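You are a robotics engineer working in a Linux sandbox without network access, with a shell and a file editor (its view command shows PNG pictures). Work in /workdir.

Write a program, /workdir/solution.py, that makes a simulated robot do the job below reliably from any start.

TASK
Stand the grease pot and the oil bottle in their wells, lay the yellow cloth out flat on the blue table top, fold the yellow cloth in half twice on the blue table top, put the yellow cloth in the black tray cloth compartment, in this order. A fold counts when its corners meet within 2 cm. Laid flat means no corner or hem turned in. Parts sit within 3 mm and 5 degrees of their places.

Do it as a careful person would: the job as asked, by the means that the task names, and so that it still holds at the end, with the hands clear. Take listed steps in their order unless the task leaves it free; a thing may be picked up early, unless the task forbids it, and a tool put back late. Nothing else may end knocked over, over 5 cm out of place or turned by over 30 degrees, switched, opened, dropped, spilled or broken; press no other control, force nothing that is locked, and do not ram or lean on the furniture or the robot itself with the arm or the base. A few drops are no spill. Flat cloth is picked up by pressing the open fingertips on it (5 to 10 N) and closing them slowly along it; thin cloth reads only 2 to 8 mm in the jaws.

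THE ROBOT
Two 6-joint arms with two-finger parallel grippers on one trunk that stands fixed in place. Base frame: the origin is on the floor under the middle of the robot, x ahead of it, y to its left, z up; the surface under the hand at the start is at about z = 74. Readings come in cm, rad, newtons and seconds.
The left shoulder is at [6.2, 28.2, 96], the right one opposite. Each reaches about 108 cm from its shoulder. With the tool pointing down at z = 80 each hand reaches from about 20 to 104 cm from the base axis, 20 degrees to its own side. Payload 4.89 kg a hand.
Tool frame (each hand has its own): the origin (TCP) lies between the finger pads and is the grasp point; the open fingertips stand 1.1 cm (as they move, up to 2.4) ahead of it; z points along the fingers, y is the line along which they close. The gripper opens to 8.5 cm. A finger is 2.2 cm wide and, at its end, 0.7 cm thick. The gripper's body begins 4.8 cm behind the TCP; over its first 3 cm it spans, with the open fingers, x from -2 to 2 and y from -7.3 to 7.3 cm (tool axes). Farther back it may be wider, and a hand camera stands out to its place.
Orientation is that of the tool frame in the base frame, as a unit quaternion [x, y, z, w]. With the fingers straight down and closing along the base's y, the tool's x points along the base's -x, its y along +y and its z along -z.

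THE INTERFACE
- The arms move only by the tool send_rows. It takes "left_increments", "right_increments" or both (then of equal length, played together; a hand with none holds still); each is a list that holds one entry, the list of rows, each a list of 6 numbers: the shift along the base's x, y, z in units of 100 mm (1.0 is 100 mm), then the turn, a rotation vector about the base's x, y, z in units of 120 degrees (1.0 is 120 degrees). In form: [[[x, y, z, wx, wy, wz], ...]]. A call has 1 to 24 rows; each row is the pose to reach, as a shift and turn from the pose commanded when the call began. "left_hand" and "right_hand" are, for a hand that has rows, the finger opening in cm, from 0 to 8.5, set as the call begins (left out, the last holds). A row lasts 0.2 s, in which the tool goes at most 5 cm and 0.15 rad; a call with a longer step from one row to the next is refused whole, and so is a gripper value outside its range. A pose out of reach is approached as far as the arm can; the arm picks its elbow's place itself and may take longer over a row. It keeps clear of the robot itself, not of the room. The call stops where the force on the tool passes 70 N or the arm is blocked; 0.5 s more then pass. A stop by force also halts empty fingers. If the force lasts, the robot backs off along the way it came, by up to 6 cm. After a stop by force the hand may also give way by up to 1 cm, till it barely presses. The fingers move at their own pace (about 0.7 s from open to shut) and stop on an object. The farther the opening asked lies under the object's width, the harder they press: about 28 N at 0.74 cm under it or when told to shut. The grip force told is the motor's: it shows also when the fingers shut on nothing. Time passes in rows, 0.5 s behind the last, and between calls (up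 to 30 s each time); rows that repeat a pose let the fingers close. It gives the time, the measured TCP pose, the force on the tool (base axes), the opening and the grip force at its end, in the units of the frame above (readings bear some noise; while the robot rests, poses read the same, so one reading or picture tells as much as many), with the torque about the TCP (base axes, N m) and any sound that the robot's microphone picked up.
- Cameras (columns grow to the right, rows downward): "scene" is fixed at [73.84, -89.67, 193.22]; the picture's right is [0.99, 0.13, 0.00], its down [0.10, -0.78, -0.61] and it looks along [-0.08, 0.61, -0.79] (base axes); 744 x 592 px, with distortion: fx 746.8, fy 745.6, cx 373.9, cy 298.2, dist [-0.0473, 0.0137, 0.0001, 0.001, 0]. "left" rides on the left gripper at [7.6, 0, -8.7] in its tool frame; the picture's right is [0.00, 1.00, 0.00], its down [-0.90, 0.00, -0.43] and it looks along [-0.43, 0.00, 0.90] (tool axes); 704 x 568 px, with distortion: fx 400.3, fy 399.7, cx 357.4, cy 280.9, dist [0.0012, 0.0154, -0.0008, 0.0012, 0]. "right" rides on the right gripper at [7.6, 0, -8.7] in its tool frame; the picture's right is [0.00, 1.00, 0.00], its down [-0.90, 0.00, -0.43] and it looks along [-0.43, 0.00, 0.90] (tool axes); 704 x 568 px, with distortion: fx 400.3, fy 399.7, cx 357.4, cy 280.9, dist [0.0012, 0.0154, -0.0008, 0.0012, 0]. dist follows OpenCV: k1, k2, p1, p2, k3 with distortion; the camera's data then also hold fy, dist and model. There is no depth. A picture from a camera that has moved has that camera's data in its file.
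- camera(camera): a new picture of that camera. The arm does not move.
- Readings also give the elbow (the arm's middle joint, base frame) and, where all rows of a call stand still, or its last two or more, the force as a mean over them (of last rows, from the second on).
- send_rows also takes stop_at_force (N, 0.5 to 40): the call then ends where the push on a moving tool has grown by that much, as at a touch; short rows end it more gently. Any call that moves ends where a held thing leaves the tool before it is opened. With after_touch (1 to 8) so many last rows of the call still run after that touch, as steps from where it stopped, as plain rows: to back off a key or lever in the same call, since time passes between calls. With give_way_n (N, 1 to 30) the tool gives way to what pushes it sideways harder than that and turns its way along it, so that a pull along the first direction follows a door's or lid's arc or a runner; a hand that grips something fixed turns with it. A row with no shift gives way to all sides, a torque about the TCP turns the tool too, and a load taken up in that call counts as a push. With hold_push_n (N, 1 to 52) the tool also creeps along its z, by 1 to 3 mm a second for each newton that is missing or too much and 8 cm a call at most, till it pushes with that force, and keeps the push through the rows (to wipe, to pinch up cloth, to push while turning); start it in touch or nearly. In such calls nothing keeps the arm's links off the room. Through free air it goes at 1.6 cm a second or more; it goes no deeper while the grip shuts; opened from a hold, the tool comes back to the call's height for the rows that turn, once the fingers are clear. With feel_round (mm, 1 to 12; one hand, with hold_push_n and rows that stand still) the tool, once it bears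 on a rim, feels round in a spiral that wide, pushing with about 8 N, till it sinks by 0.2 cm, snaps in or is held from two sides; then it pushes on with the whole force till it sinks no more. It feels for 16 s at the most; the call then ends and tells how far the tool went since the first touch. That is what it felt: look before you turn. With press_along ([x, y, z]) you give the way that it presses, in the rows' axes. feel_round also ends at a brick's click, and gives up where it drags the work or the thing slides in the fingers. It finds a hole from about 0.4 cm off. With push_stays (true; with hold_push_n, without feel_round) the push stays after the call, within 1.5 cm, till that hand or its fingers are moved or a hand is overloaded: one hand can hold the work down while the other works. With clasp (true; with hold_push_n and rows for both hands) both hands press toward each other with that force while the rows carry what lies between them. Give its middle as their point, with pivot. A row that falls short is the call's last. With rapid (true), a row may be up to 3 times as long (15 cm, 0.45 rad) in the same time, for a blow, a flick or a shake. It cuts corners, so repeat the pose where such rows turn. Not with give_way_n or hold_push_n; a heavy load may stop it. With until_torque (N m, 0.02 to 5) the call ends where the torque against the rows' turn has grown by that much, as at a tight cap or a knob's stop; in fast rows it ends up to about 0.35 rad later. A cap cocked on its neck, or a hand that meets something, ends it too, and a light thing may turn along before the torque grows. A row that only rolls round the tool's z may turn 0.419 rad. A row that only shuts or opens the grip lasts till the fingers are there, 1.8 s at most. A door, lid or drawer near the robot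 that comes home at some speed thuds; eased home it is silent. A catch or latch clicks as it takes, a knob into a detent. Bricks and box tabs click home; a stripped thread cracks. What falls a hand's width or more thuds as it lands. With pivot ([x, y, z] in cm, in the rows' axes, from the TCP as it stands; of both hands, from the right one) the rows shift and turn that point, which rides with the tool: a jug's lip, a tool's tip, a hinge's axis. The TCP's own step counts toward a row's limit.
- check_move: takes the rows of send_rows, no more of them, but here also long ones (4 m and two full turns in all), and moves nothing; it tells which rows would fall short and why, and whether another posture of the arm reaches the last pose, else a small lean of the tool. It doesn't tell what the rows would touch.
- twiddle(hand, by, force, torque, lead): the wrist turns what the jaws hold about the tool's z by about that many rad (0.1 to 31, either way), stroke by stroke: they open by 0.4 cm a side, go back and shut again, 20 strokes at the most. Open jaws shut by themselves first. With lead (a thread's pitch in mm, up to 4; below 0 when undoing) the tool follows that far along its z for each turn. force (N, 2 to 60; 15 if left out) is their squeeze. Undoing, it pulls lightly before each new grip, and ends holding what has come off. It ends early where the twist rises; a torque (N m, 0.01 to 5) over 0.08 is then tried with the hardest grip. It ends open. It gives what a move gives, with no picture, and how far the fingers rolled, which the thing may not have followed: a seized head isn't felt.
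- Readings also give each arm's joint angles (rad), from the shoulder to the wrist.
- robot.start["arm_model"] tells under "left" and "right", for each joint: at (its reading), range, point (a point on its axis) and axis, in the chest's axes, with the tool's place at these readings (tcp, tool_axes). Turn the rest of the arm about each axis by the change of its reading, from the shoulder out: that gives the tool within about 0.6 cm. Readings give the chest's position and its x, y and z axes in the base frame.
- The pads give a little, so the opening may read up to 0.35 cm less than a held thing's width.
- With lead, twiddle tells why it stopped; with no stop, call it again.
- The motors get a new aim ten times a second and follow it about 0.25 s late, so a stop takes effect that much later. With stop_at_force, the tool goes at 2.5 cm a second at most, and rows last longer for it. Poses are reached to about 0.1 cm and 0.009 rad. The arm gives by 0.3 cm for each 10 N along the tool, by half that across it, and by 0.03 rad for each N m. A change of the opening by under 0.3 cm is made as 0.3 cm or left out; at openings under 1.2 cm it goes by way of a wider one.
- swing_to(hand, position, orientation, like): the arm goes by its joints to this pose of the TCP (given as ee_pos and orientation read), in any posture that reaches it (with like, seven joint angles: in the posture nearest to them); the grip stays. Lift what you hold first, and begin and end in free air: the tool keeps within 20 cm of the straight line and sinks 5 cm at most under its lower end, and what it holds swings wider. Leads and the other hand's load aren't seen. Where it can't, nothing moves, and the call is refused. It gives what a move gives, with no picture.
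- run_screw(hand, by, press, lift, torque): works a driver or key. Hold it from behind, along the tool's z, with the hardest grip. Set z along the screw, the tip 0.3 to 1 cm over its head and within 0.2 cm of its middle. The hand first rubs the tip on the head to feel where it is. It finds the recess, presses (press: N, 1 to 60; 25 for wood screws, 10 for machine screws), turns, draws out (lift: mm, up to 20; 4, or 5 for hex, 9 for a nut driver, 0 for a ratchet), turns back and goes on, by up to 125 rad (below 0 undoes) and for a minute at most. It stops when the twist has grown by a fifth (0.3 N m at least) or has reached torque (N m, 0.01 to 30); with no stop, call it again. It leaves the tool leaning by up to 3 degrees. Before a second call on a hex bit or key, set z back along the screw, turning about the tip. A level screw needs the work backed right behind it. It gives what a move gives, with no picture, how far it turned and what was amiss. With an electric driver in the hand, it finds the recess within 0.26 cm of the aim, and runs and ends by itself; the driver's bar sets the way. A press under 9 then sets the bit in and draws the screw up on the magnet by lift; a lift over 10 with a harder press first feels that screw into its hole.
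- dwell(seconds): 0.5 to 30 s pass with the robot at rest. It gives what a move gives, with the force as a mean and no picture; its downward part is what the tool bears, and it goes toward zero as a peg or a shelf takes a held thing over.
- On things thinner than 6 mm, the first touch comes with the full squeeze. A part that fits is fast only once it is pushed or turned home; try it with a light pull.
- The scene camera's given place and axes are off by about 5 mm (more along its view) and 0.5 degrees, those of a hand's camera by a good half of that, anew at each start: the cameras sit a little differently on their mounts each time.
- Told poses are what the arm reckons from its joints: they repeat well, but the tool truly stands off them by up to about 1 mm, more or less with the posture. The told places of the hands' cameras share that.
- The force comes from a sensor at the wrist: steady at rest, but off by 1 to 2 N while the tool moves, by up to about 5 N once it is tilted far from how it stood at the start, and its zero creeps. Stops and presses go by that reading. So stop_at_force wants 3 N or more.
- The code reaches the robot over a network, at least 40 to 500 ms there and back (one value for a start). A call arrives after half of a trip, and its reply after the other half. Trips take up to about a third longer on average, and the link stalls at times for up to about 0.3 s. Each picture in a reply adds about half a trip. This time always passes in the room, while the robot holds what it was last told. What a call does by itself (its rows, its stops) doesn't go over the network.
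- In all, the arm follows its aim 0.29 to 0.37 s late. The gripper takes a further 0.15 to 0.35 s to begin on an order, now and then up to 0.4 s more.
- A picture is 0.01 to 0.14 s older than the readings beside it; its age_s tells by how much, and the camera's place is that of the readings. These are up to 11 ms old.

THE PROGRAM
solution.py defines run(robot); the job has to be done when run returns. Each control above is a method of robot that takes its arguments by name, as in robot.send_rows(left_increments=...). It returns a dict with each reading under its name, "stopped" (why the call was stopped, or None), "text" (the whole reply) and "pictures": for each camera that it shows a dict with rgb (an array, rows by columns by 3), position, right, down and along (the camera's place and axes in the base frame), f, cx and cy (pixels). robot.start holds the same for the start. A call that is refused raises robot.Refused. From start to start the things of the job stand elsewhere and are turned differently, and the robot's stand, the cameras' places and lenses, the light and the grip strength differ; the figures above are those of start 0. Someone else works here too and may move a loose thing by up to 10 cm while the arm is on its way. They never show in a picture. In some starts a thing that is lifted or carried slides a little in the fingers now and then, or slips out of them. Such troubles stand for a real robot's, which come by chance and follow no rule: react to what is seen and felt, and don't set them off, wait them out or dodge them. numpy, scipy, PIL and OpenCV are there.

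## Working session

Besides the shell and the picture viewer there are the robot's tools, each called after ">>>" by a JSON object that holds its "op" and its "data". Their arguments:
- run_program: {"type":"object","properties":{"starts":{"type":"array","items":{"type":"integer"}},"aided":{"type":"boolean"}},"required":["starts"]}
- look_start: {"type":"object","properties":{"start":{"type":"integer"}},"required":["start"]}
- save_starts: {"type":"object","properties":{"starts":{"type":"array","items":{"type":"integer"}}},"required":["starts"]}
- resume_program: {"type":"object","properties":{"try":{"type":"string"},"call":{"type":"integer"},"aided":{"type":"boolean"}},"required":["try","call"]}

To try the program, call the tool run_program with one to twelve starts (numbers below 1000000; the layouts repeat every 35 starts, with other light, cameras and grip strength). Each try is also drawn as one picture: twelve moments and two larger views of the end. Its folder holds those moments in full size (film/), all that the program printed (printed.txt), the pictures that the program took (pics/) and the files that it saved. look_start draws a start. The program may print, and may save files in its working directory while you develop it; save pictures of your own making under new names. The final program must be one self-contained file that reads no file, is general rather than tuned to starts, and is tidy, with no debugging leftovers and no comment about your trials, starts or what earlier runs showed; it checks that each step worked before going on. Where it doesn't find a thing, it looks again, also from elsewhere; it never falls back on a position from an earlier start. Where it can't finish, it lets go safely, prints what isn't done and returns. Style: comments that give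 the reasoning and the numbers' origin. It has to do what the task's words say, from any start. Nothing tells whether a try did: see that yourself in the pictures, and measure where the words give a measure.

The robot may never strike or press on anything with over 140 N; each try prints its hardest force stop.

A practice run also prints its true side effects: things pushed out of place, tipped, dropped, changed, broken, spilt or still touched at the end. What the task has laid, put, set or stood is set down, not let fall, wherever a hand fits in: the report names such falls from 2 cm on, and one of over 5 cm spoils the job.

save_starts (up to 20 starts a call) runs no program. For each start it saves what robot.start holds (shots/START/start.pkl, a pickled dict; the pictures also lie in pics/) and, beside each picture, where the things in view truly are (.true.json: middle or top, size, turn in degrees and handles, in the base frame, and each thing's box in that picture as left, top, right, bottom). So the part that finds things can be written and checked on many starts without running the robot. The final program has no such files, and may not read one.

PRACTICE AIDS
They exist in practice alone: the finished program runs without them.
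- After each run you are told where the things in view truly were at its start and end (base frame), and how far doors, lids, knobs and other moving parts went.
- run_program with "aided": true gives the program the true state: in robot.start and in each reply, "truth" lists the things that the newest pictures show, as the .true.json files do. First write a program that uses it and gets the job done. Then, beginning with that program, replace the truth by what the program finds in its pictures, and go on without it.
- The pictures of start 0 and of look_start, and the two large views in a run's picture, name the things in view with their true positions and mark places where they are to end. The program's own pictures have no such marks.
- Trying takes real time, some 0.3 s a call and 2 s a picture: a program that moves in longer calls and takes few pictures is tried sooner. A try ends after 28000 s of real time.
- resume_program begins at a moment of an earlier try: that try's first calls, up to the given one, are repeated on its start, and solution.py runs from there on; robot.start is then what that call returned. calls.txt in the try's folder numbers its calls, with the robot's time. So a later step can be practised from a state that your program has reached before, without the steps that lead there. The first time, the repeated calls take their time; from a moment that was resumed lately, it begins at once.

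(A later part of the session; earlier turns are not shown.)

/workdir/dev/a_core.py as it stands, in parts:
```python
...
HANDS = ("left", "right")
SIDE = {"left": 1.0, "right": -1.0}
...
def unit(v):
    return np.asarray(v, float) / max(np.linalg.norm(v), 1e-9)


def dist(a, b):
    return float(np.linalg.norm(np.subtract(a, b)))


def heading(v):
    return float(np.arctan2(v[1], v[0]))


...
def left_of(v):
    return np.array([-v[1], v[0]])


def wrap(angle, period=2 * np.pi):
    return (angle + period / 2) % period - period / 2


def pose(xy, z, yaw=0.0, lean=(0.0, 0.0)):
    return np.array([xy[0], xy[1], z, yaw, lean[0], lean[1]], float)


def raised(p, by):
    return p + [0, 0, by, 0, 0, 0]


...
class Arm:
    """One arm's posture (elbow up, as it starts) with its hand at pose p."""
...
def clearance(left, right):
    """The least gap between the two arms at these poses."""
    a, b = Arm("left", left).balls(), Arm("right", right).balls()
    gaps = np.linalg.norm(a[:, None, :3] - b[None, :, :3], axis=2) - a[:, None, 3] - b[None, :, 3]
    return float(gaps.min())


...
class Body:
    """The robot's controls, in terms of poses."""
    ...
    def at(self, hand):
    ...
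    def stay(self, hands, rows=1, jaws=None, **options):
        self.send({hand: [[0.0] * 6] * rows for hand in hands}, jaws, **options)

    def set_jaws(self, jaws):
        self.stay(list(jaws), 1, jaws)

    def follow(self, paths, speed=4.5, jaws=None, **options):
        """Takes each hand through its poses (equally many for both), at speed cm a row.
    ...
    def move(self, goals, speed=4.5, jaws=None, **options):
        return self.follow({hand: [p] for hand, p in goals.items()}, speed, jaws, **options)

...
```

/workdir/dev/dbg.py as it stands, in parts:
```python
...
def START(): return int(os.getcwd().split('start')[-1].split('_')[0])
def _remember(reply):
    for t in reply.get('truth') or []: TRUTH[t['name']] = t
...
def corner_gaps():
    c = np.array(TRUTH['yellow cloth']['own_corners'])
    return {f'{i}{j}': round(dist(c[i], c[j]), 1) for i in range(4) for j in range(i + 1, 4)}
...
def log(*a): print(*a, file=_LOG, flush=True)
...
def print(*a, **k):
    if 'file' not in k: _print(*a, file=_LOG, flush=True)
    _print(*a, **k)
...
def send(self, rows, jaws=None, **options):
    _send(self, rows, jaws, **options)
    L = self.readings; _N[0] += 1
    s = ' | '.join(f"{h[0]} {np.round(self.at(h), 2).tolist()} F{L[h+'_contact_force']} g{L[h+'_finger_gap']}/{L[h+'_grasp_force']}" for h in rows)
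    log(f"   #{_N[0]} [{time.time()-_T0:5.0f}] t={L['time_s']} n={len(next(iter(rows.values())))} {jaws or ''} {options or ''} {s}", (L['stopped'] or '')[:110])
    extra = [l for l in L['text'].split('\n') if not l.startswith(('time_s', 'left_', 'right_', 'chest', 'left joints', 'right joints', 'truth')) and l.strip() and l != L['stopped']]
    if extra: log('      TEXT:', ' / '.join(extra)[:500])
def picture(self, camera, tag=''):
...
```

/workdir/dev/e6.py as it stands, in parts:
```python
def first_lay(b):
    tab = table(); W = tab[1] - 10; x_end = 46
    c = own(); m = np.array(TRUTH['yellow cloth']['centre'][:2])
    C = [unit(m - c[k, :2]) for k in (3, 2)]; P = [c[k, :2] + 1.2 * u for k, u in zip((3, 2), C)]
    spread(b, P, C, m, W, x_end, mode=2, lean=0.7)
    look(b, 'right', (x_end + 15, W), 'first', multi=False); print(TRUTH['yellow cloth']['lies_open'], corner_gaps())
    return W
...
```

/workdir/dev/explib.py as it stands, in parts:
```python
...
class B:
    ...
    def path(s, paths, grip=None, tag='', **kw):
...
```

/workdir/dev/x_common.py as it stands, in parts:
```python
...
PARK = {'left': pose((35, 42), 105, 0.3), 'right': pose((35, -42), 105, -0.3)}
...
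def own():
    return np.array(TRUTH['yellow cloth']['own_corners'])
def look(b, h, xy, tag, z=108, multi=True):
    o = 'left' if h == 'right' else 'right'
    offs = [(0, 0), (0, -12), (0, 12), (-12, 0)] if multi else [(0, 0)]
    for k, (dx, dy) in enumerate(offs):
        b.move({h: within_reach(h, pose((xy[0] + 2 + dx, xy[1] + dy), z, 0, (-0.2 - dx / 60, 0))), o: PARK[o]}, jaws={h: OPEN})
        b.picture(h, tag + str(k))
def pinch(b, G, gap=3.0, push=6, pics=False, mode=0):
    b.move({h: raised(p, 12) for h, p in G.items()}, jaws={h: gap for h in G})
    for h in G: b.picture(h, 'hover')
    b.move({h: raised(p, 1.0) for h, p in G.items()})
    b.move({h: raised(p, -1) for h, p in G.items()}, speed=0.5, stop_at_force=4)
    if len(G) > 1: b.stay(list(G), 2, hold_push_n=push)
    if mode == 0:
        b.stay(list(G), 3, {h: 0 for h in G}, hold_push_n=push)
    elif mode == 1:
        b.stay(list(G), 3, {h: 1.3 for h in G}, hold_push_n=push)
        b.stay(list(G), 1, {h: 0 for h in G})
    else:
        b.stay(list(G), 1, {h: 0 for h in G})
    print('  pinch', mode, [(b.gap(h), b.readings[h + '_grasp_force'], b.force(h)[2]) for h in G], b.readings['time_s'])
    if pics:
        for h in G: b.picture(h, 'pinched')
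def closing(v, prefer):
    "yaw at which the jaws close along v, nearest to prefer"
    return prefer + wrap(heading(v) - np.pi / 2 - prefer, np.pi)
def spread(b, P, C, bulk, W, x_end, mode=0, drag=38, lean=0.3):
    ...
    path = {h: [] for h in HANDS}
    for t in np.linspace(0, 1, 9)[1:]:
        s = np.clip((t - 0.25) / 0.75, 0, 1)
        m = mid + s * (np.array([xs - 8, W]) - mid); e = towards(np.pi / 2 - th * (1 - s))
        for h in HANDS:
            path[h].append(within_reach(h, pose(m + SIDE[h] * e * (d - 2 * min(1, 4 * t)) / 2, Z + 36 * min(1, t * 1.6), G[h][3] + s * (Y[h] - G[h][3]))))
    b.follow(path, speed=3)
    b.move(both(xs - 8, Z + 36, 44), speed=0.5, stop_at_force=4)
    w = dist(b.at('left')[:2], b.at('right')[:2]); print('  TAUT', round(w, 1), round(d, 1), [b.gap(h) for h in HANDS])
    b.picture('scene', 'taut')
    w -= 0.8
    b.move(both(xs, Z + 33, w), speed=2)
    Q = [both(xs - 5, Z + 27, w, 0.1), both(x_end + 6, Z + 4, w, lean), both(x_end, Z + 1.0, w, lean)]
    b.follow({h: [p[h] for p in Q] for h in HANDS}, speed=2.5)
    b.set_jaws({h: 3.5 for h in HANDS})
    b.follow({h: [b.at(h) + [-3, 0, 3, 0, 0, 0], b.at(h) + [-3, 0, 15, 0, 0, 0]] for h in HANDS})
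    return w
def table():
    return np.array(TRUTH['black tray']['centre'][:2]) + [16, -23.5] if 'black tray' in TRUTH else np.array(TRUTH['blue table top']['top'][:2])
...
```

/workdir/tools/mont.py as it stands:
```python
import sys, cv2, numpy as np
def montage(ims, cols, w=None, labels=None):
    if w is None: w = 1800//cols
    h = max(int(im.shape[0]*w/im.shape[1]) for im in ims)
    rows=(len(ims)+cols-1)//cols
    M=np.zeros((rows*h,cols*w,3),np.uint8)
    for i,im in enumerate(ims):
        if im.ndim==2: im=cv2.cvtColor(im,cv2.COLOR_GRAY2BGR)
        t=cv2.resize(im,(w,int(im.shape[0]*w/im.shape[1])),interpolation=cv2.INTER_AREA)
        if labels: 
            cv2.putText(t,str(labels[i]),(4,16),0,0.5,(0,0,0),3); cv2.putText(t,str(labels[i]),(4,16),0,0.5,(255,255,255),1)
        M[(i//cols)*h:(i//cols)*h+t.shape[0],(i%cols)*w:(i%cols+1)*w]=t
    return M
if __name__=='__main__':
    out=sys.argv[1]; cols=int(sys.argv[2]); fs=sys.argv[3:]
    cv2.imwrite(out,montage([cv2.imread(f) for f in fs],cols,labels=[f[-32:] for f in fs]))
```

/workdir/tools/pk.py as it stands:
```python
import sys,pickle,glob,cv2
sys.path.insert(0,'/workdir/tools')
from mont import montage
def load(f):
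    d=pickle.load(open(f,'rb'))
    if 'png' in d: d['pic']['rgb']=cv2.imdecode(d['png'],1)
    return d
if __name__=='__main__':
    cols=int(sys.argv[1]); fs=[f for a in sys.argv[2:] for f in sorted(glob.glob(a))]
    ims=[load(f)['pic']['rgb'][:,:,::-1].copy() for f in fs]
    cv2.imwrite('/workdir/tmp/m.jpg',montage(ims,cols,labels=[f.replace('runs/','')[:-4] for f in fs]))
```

```bash
cd /workdir && grep -h "^RES" runs/009_*/log.txt > tmp/res.txt; python3 - <<'EOF'
import collections
R=[l.split()[1:] for l in open('tmp/res.txt')]
def tab(key):
    d=collections.defaultdict(list)
    for r in R: d[key(r)].append(float(r[10])>0.08)
    print('  '.join(f"{k}:{sum(v)}/{len(v)}" for k,v in sorted(d.items())))
tab(lambda r:r[0]+r[1][0]); tab(lambda r:r[2]); tab(lambda r:r[3]); tab(lambda r:(r[4]+'/'+r[5])); tab(lambda r:r[6])
tab(lambda r:r[6]+' '+r[4]+'/'+r[5]); tab(lambda r:r[6]+' '+r[2])
for r in sorted(R,key=lambda r:(r[4],r[5],r[6])):
    if r[0].endswith('C') or r[0]=='farH': print(*r)
EOF
grep -h "70 N\|passed" runs/009_start253/log.txt | cut -c1-330
```

```text
farCl:6/12  farCr:3/12  farHl:4/12  farHr:8/12  nearCl:6/12  nearCr:6/12  nearHl:6/12  nearHr:8/12  sidel:9/24  sider:5/24
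plain:18/42  push:18/44  steps:25/58
5:25/66  9:36/78
2.0/2.4:3/24  2.2/1.7:5/19  3.0/1.5:12/29  3.0/2.5:19/33  3.0/3.5:8/20  4.0/3.0:14/19
0.0:36/61  0.06:15/28  0.12:2/21  0.25:8/34
0.0 2.0/2.4:2/12  0.0 2.2/1.7:4/11  0.0 3.0/1.5:5/13  0.0 3.0/2.5:11/11  0.0 3.0/3.5:7/7  0.0 4.0/3.0:7/7  0.06 2.0/2.4:1/5  0.06 2.2/1.7:1/2  0.06 3.0/1.5:6/8  0.06 3.0/2.5:3/4  0.06 3.0/3.5:0/5  0.06 4.0/3.0:4/4  0.12 2.0/2.4:0/2  0.12 2.2/1.7:0/3  0.12 3.0/1.5:1/3  0.12 3.0/2.5:1/8  0.12 3.0/3.5:0/3  0.12 4.0/3.0:0/2  0.25 2.0/2.4:0/5  0.25 2.2/1.7:0/3  0.25 3.0/1.5:0/5  0.25 3.0/2.5:4/10  0.25 3.0/3.5:1/5  0.25 4.0/3.0:3/6
0.0 plain:10/19  0.0 push:12/20  0.0 steps:14/22  0.06 plain:4/7  0.06 push:4/9  0.06 steps:7/12  0.12 plain:1/3  0.12 push:0/7  0.12 steps:1/11  0.25 plain:3/13  0.25 push:2/8  0.25 steps:3/13
farC left plain 5 2.0 2.4 0.0 0.04 1.5 4.1 0.0 0.1 75.2
farC right plain 5 2.0 2.4 0.0 0.0 19.1 4.6 0.0 18.4 75.2
farH left plain 9 2.0 2.4 0.0 0.33 2.6 8.1 0.0 19.9 77.4
farC right push 5 2.0 2.4 0.0 0.0 0.8 4.1 0.0 0.1 77.6
farH left steps 9 2.0 2.4 0.0 0.0 31.2 8.6 0.0 31.0 75.2
nearC right steps 9 2.0 2.4 0.0 0.0 19.6 0.5 0.0 19.9 78.0
farH right plain 9 2.0 2.4 0.0 0.15 42.9 13.0 0.15 43.0 77.7
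nearC right plain 9 2.0 2.4 0.0 0.0 0.0 2.0 0.0 0.0 74.9
farH left steps 9 2.0 2.4 0.0 0.0 35.5 9.5 0.0 35.1 78.8
nearC left push 9 2.0 2.4 0.06 0.0 18.7 10.3 0.0 18.9 74.9
farC left steps 9 2.0 2.4 0.06 0.0 20.9 8.1 0.0 21.2 77.7
nearC left plain 9 2.0 2.4 0.06 0.0 20.2 15.6 0.0 20.4 74.9
farH right steps 5 2.0 2.4 0.12 0.0 30.9 3.5 0.0 30.9 76.5
nearC right steps 9 2.0 2.4 0.12 0.0 34.6 17.4 0.0 34.2 77.0
farC left steps 5 2.0 2.4 0.25 0.0 31.0 3.2 0.0 30.4 75.0
farC right steps 5 2.0 2.4 0.25 0.0 35.1 4.1 0.0 35.0 78.2
nearC left plain 9 2.2 1.7 0.0 0.0 30.4 7.3 0.0 31.1 77.8
farH left push 5 2.2 1.7 0.0 0.0 29.1 5.2 0.0 29.4 77.8
nearC right push 9 2.2 1.7 0.0 0.12 42.7 4.6 0.12 43.2 78.4
farH right push 5 2.2 1.7 0.0 0.0 34.5 4.4 0.0 35.1 75.0
farH left push 5 2.2 1.7 0.06 0.2 25.4 4.1 0.2 26.1 78.1
farC right steps 5 2.2 1.7 0.06 0.0 30.4 3.9 0.0 30.5 78.1
nearC right push 9 2.2 1.7 0.25 0.0 18.2 12.1 0.0 18.8 74.9
farC right steps 5 2.2 1.7 0.25 0.0 34.4 2.3 0.0 34.4 75.0
farH left plain 9 3.0 1.5 0.0 0.0 23.8 8.9 0.0 23.9 77.7
farH left steps 5 3.0 1.5 0.0 0.0 34.2 5.2 0.0 34.6 76.5
nearC left steps 9 3.0 1.5 0.0 0.17 0.5 14.0 0.0 13.6 75.3
farH right steps 9 3.0 1.5 0.0 0.0 31.7 8.0 0.0 31.8 75.2
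farC left plain 9 3.0 1.5 0.0 0.24 23.9 10.5 0.16 23.2 77.9
nearC left steps 9 3.0 1.5 0.0 0.15 42.4 5.7 0.15 42.6 77.0
farC left push 9 3.0 1.5 0.0 0.2 23.8 9.8 0.16 23.0 78.2
farH left steps 9 3.0 1.5 0.0 0.68 14.8 10.5 0.2 3.7 77.8
farH left push 5 3.0 1.5 0.0 0.0 30.8 5.2 0.0 30.9 75.0
farC left plain 9 3.0 1.5 0.06 0.15 24.4 13.1 0.15 23.3 77.9
nearC right steps 5 3.0 1.5 0.06 0.23 44.0 8.8 0.23 44.0 78.2
nearC left plain 9 3.0 1.5 0.06 0.56 23.2 13.6 0.16 23.9 77.9
nearC right plain 9 3.0 1.5 0.06 0.19 37.7 24.4 0.19 38.4 77.8
farC left push 5 3.0 1.5 0.12 0.07 38.1 6.4 0.03 38.2 77.7
farH left steps 5 3.0 2.5 0.0 0.3 3.4 4.3 0.22 2.4 78.1
farH right steps 5 3.0 2.5 0.0 0.3 4.2 4.8 0.3 4.8 78.2
farH right plain 9 3.0 2.5 0.0 0.24 31.9 10.1 0.24 31.4 77.7
nearC right steps 9 3.0 2.5 0.0 0.24 4.5 6.0 0.24 4.9 77.9
farC left steps 5 3.0 2.5 0.0 0.23 10.8 3.8 0.23 10.3 78.2
farC right steps 5 3.0 2.5 0.0 0.29 4.1 4.4 0.19 42.9 78.1
farH right steps 9 3.0 2.5 0.06 0.33 6.7 12.9 0.29 6.1 77.8
farH right plain 9 3.0 2.5 0.12 0.53 23.9 8.8 0.2 24.0 77.4
farC right steps 9 3.0 2.5 0.12 0.49 4.7 7.7 0.0 26.3 75.2
nearC left steps 5 3.0 2.5 0.12 0.0 0.2 3.3 0.0 0.1 74.9
nearC right steps 9 3.0 2.5 0.12 0.0 30.3 1.3 0.0 30.4 75.3
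farH right push 5 3.0 2.5 0.12 0.0 19.5 4.4 0.0 18.8 78.2
farC right plain 9 3.0 2.5 0.25 0.0 19.2 6.4 0.0 19.9 77.9
nearC left steps 5 3.0 2.5 0.25 0.0 35.0 0.6 0.0 35.1 78.2
farC left steps 5 3.0 2.5 0.25 0.17 37.7 6.5 0.17 38.3 78.0
farC left steps 5 3.0 2.5 0.25 0.19 42.5 6.7 0.17 42.5 78.1
nearC left plain 9 3.0 3.5 0.0 0.25 24.3 9.9 0.2 24.4 78.0
nearC left steps 9 3.0 3.5 0.0 0.32 11.3 7.0 0.24 8.2 77.9
farH left push 5 3.0 3.5 0.0 0.28 3.9 4.2 0.24 3.8 78.2
nearC right plain 9 3.0 3.5 0.0 0.23 24.3 1.1 0.23 24.0 77.9
farC left push 9 3.0 3.5 0.06 0.0 35.3 8.8 0.0 35.6 75.0
farC right plain 9 3.0 3.5 0.12 0.0 18.1 6.2 0.0 17.7 77.9
nearC right steps 5 3.0 3.5 0.12 0.0 25.7 0.8 0.0 25.8 74.9
farC left steps 9 3.0 3.5 0.25 0.0 26.0 5.1 0.0 25.6 75.2
farH left plain 9 3.0 3.5 0.25 0.0 32.8 6.2 0.0 32.5 77.7
farH right push 5 3.0 3.5 0.25 0.2 25.7 4.7 0.2 25.3 78.1
nearC left steps 9 4.0 3.0 0.0 0.4 4.5 10.2 0.24 24.0 78.0
farH right steps 9 4.0 3.0 0.0 0.32 9.2 8.2 0.29 7.3 78.8
farC right push 9 4.0 3.0 0.0 0.23 23.9 9.1 0.23 23.2 78.2
farC right steps 9 4.0 3.0 0.06 0.32 6.3 8.4 0.28 5.0 77.7
farH right push 5 4.0 3.0 0.06 0.17 37.6 6.2 0.17 37.7 77.8
farC right push 9 4.0 3.0 0.12 0.0 34.9 8.5 0.0 34.9 75.0
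nearC right plain 9 4.0 3.0 0.25 0.28 23.9 10.8 0.25 23.8 78.0
nearC left push 9 4.0 3.0 0.25 0.17 43.0 9.6 0.17 43.2 78.4
   #61 [  229] t=109.1 n=1 {'left': 0, 'right': 0}  l [46.69, -3.57, 74.56, -1.55, 0.25, 0.0] F[-0.2, -0.7, 3.1] g0.21/38.7 | r [47.04, -20.42, 74.11, 1.59, -0.01, -0.0] F[-2.3, 1.7, 10.4] g0.24/4.2 stopped in row 1 (right hand): the force on the tool passed its limit at 70 N (the readings are from after the
      TEXT: stops so far: 1, the hardest at 70 N
      TEXT: stops so far: 1, the hardest at 70 N
      TEXT: stops so far: 1, the hardest at 70 N
      TEXT: stops so far: 1, the hardest at 70 N
      TEXT: stops so far: 1, the hardest at 70 N
      TEXT: stops so far: 1, the hardest at 70 N
      TEXT: stops so far: 1, the hardest at 70 N
      TEXT: stops so far: 1, the hardest at 70 N
      TEXT: stops so far: 1, the hardest at 70 N
      TEXT: stops so far: 1, the hardest at 70 N
      TEXT: stops so far: 1, the hardest at 70 N
      TEXT: stops so far: 1, the hardest at 70 N
      TEXT: stops so far: 1, the hardest at 70 N
      TEXT: stops so far: 1, the hardest at 70 N
      TEXT: stops so far: 1, the hardest at 70 N
      TEXT: stops so far: 1, the hardest at 70 N
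      TEXT: stops so far: 1, the hardest at 70 N
      TEXT: stops so far: 1, the hardest at 70 N
      TEXT: stops so far: 1, the hardest at 70 N
      TEXT: stops so far: 1, the hardest at 70 N
      TEXT: stops so far: 1, the hardest at 70 N
      TEXT: stops so far: 1, the hardest at 70 N
      TEXT: stops so far: 1, the hardest at 70 N
```

```bash
cd /workdir && python3 - <<'EOF'
import sys,glob,cv2
sys.path.insert(0,'tools')
from pk import *
fs=[f for p in ('*C_*3.0_2.5_0.0.pkl','*C_*4.0_3.0_0.0*.pkl','*C_*3.0_3.5_0.0.pkl','*H_*3.0_2.5_0.0.pkl','*C_*3.0_1.5_0.06.pkl') for f in sorted(glob.glob('runs/009_*/'+p))][:20]
ims=[load(f)['pic']['rgb'][200:460,200:520,::-1].copy() for f in fs]
cv2.imwrite('tmp/m.jpg',montage(ims,5,w=330,labels=[f.split('/')[-1][5:-4] for f in fs]))
EOF
```

```text
(no output)
```

View /workdir/tmp/m.jpg

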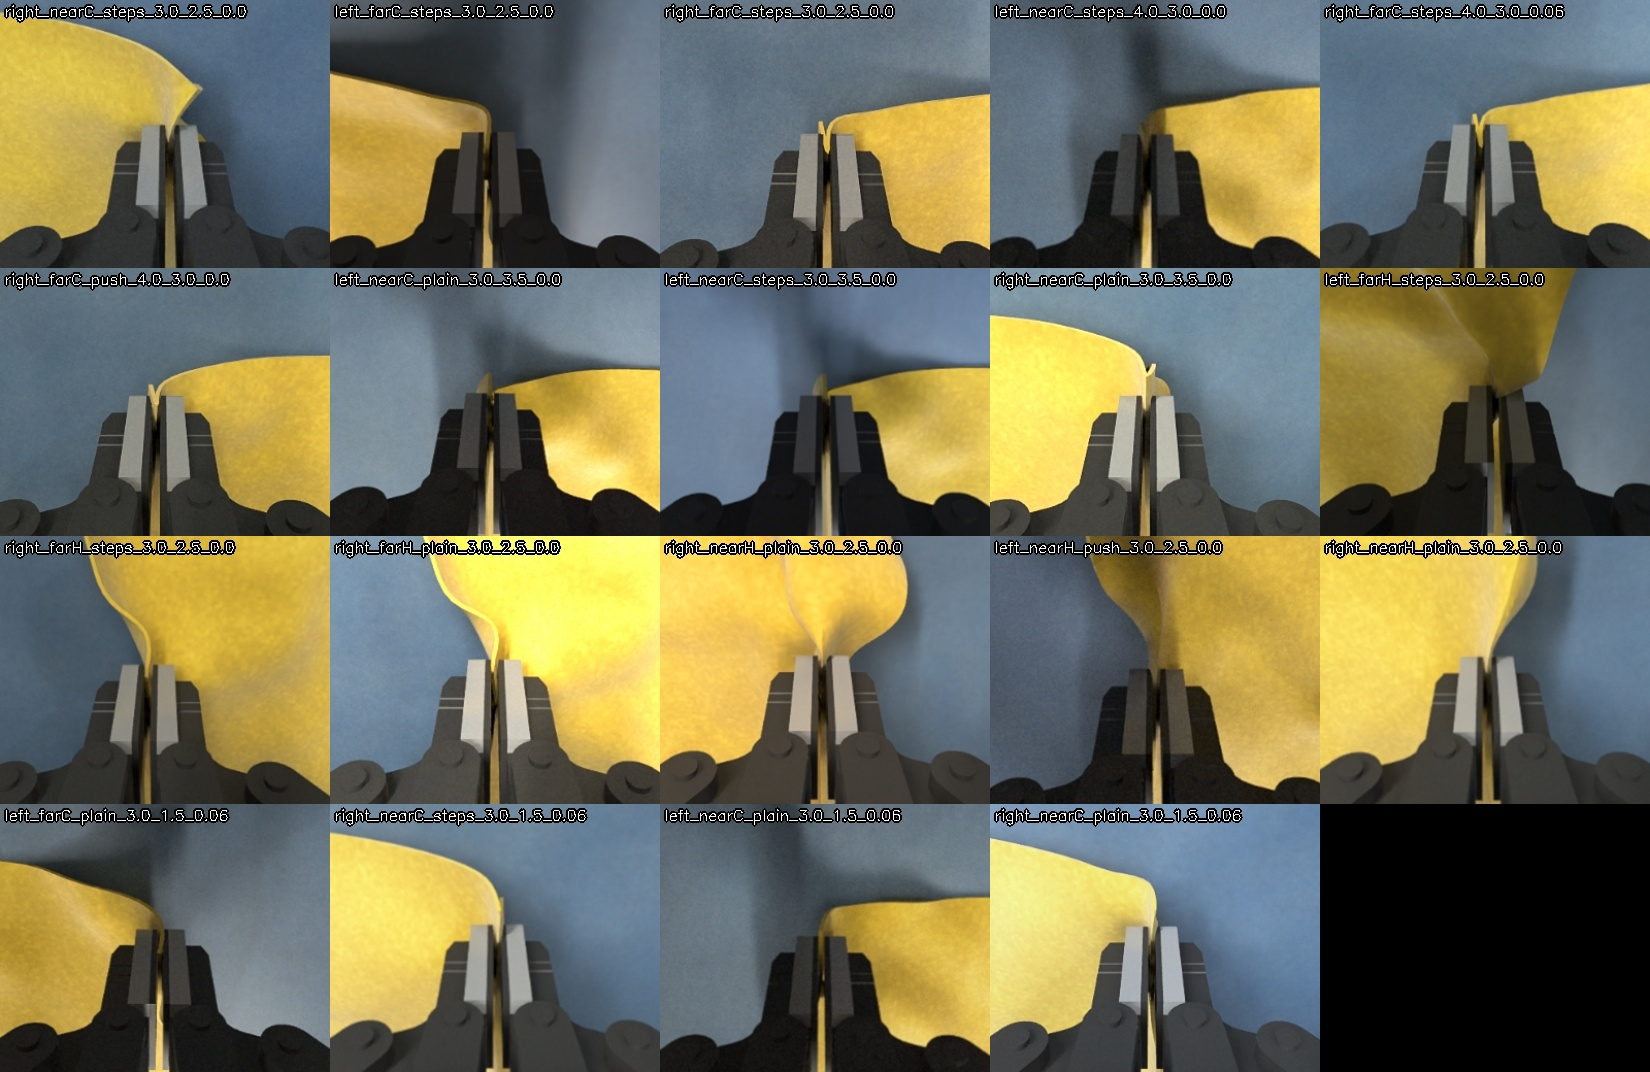

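```bash
cd /workdir && sed -i "s/if extra: log/extra = [l for l in extra if not l.startswith('stops so far')]\n    if extra: log/" dev/dbg.py && sed -i "s/print('  pinch'/log('  pinch'/; s/print('  TAUT'/log('  TAUT'/" dev/x_common.py && sed -n 1,6p dev/e6.py >> dev/x_common.py && cat > dev/e7.py <<'EOF'
def grab(b, G, gap, push=6):
    H = list(G)
    b.move({h: raised(p, 8) for h, p in G.items()}, jaws={h: gap for h in G})
    b.move({h: raised(p, 1.5) for h, p in G.items()})
    b.move({h: raised(p, -1) for h, p in G.items()}, speed=0.5, stop_at_force=4)
    b.stay(H, 2, hold_push_n=push)
    b.stay(H, 1, {h: 0 for h in H})
    log('GRAB', [(b.gap(h), b.readings[h + '_grasp_force']) for h in H])
    return all(b.gap(h) > 0.08 for h in H)
def state(b, h, tag, xy=None):
    if xy is not None: look(b, h, xy, tag, z=98, multi=False)
    else: b.picture(h, tag)
    log('STATE', tag, corner_gaps(), own().tolist(), TRUTH['yellow cloth']['top_z'])
def put(b, n, opening=2.0, rise=0.7):
    H = list(n); P = {h: b.at(h) for h in H}
    b.set_jaws({h: opening for h in H})
    b.follow({h: [P[h] + [*(3.5 * n[h]), rise, 0, 0, 0], P[h] + [*(4 * n[h]), 8, 0, 0, 0]] for h in H}, speed=2)
def arc(b, T, n, height, lean, apex=0.40):
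    P = {h: b.at(h) for h in T}; path = {h: [] for h in T}
    for h in T:
        D = dist(P[h][:2], T[h])
        for s in np.linspace(0, 1, 13)[1:]:
            z = Z + height * s + apex * D * min(np.sin(np.pi * s) ** 0.9, 1)
            l = -n * lean * np.clip((s - 0.3) / 0.6, 0, 1) + P[h][4:] * (1 if abs(n[1]) > 0.7 else 0)
            path[h].append(pose(P[h][:2] + s * (T[h] - P[h][:2]), z, P[h][3], l))
    b.follow(path, speed=2.0)
def run(robot):
    b = Body(robot); _remember(robot.start); v = (START() // 35) % 8
    W = first_lay(b)
    # fold 1
    gap, depth, pl = [(3, 2.5, 0), (3, 1.5, 0.06), (3.5, 2.0, 0.03), (3.5, 2.5, 0)][v % 4]
    side = [1.4, 2.5][v // 4]
    for attempt in range(3):
        c = own()[:, :2]; o = np.argsort(c[:, 0])
        N = sorted(o[:2], key=lambda k: -c[k, 1]); F = sorted(o[2:], key=lambda k: -c[k, 1])
        e = unit(c[F[0]] - c[F[1]]); n = left_of(e)
        G = {h: pose(c[k] - SIDE[h] * side * e + (depth - gap / 2) * n, Z, closing(n, -SIDE[h] * 1.57), pl * n) for h, k in zip(HANDS, F)}
        if grab(b, G, gap): break
        b.set_jaws({h: 2.5 for h in HANDS}); b.move({h: raised(b.at(h), 10) for h in HANDS}); b.picture('left', 'retry')
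        if attempt == 1: gap, depth, pl = 3.5, 2.6, 0
    log('VAR1', gap, depth, pl, side, attempt)
    state(b, 'left', 'pinched1')
    c = own()[:, :2]; e2 = unit(c[N[0]] - c[N[1]]); mid = (c[N[0]] + c[N[1]]) / 2; w = dist(b.at('left')[:2], b.at('right')[:2]) - 0.3
    T = {h: mid + SIDE[h] * e2 * w / 2 - (depth - 0.7) * left_of(e2) for h in HANDS}
    arc(b, T, n, 1.2, 0.7)
    state(b, 'left', 'held1'); b.picture('right', 'held1')
    put(b, {h: n for h in HANDS})
    state(b, 'right', 'fold1', (c[N[0], 0] + 8, W))
    # fold 2, towards -y
    c = own()[:, :2]; A = (c[N[0]] + c[F[0]]) / 2; B = (c[N[1]] + c[F[1]]) / 2
    n = unit(B - A); f = left_of(n)
    gap, depth = [(4, 3), (5, 4), (3.5, 2.5), (4, 3)][(v // 2) % 4]
    if v % 2 == 0:
        G = {'left': pose(A + 7.5 * f + (depth - gap / 2) * n, Z, closing(n, 0))}
        b.move({'right': PARK['right']})
    else:
        G = {'left': pose(A + 13.2 * f + (depth - gap / 2) * n, Z, closing(n, -3.1)), 'right': pose(A + 1.8 * f + (depth - gap / 2) * n, Z, closing(n, 0))}
        G = {'right': pose(A + 13.2 * f + (depth - gap / 2) * n, Z, closing(n, 3.1), -0.1 * f), 'left': pose(A + 1.8 * f + (depth - gap / 2) * n, Z, closing(n, 0), 0.1 * f)}
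        log('CLEAR', clearance(G['left'], G['right']), Arm('right', G['right']).fits)
        b.move({'right': pose(G['right'][:2] + [6, -8], 100, G['right'][3]), 'left': pose(G['left'][:2] + [0, 10], 100, 0)})
    grab(b, G, gap); log('VAR2', list(G), gap, depth)
    state(b, 'left', 'pinched2')
    T = {h: G[h][:2] + (B - A) - (depth - gap / 2) * n - (depth - 0.7) * n for h in G}
    arc(b, T, n, 1.6, 0.7)
    state(b, 'left', 'held2')
    put(b, {h: n for h in G}, 2.5)
    if 'right' in G: b.move({'right': pose(b.at('right')[:2] + [5, -5], 100, 1.5), 'left': pose(b.at('left')[:2] + [0, 20], 100, 0)})
    state(b, 'left', 'fold2', B + 8 * f - 8 * n)
    # into the tray
    C = own()[:, :2].mean(0); comp = table() + [-12.8, 23.5]
    kind = ['hems', 'corner', 'loop', 'hemsx'][(v + v // 4) % 4]; gap, depth = (5, 3.5)
    if kind == 'hems': q, m = C + 7.5 * f, -n
    elif kind == 'hemsx': q, m = C - 7.5 * n, f
    elif kind == 'loop': q, m = C + 7.5 * f - 15.5 * n, n
    else: q, m, depth = C, unit(f - n), 4.0
    y = closing(m, -0.3)
    grab(b, {'left': pose(q + (depth - gap / 2) * m, Z, y)}, gap); log('VAR3', kind)
    state(b, 'left', 'pinched3')
    d = np.array([0, -1.0]) if kind != 'corner' else unit([1, -1])
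    y2 = y + wrap(heading(-d) - heading(m)); L = 15.5 if kind != 'corner' else 21.5
    if y2 > 2: y2 -= 2 * np.pi
    if y2 < -3.2: y2 += 2 * np.pi
    P = b.at('left')
    b.follow({'left': [P + [*(3 * m), 7, 0, 0, 0], P + [*(8 * m), L + 5, 0, 0, 0]]}, speed=2)
    b.picture('scene', 'hang'); state(b, 'left', 'hang')
    end = comp + d * (L / 2 - depth + 0.7); s0 = comp - d * (L / 2 - 1)
    b.move({'left': pose(s0, Z + L + 5, y2)}, speed=2.5)
    b.stay(['left'], 2); b.picture('scene', 'over')
    b.follow({'left': [pose(s0, Z + L - depth + 0.5, y2), pose(s0 + 0.3 * (end - s0), Z + (L - depth) * 0.85, y2, -0.2 * d), pose(s0 + 0.75 * (end - s0), Z + (L - depth) * 0.42, y2, -0.5 * d), pose(end, Z + 2.0, y2, -0.6 * d)]}, speed=1.5)
    state(b, 'left', 'held3')
    put(b, {'left': d * 0.7}, 2.5, 1.5)
    state(b, 'left', 'end', comp)
    print(v, corner_gaps())
EOF
cat dev/a_core.py dev/dbg.py dev/x_common.py dev/e7.py > solution.py; python3 -c "import solution" ; rm -f log.txt
```

```text
(no output)
```

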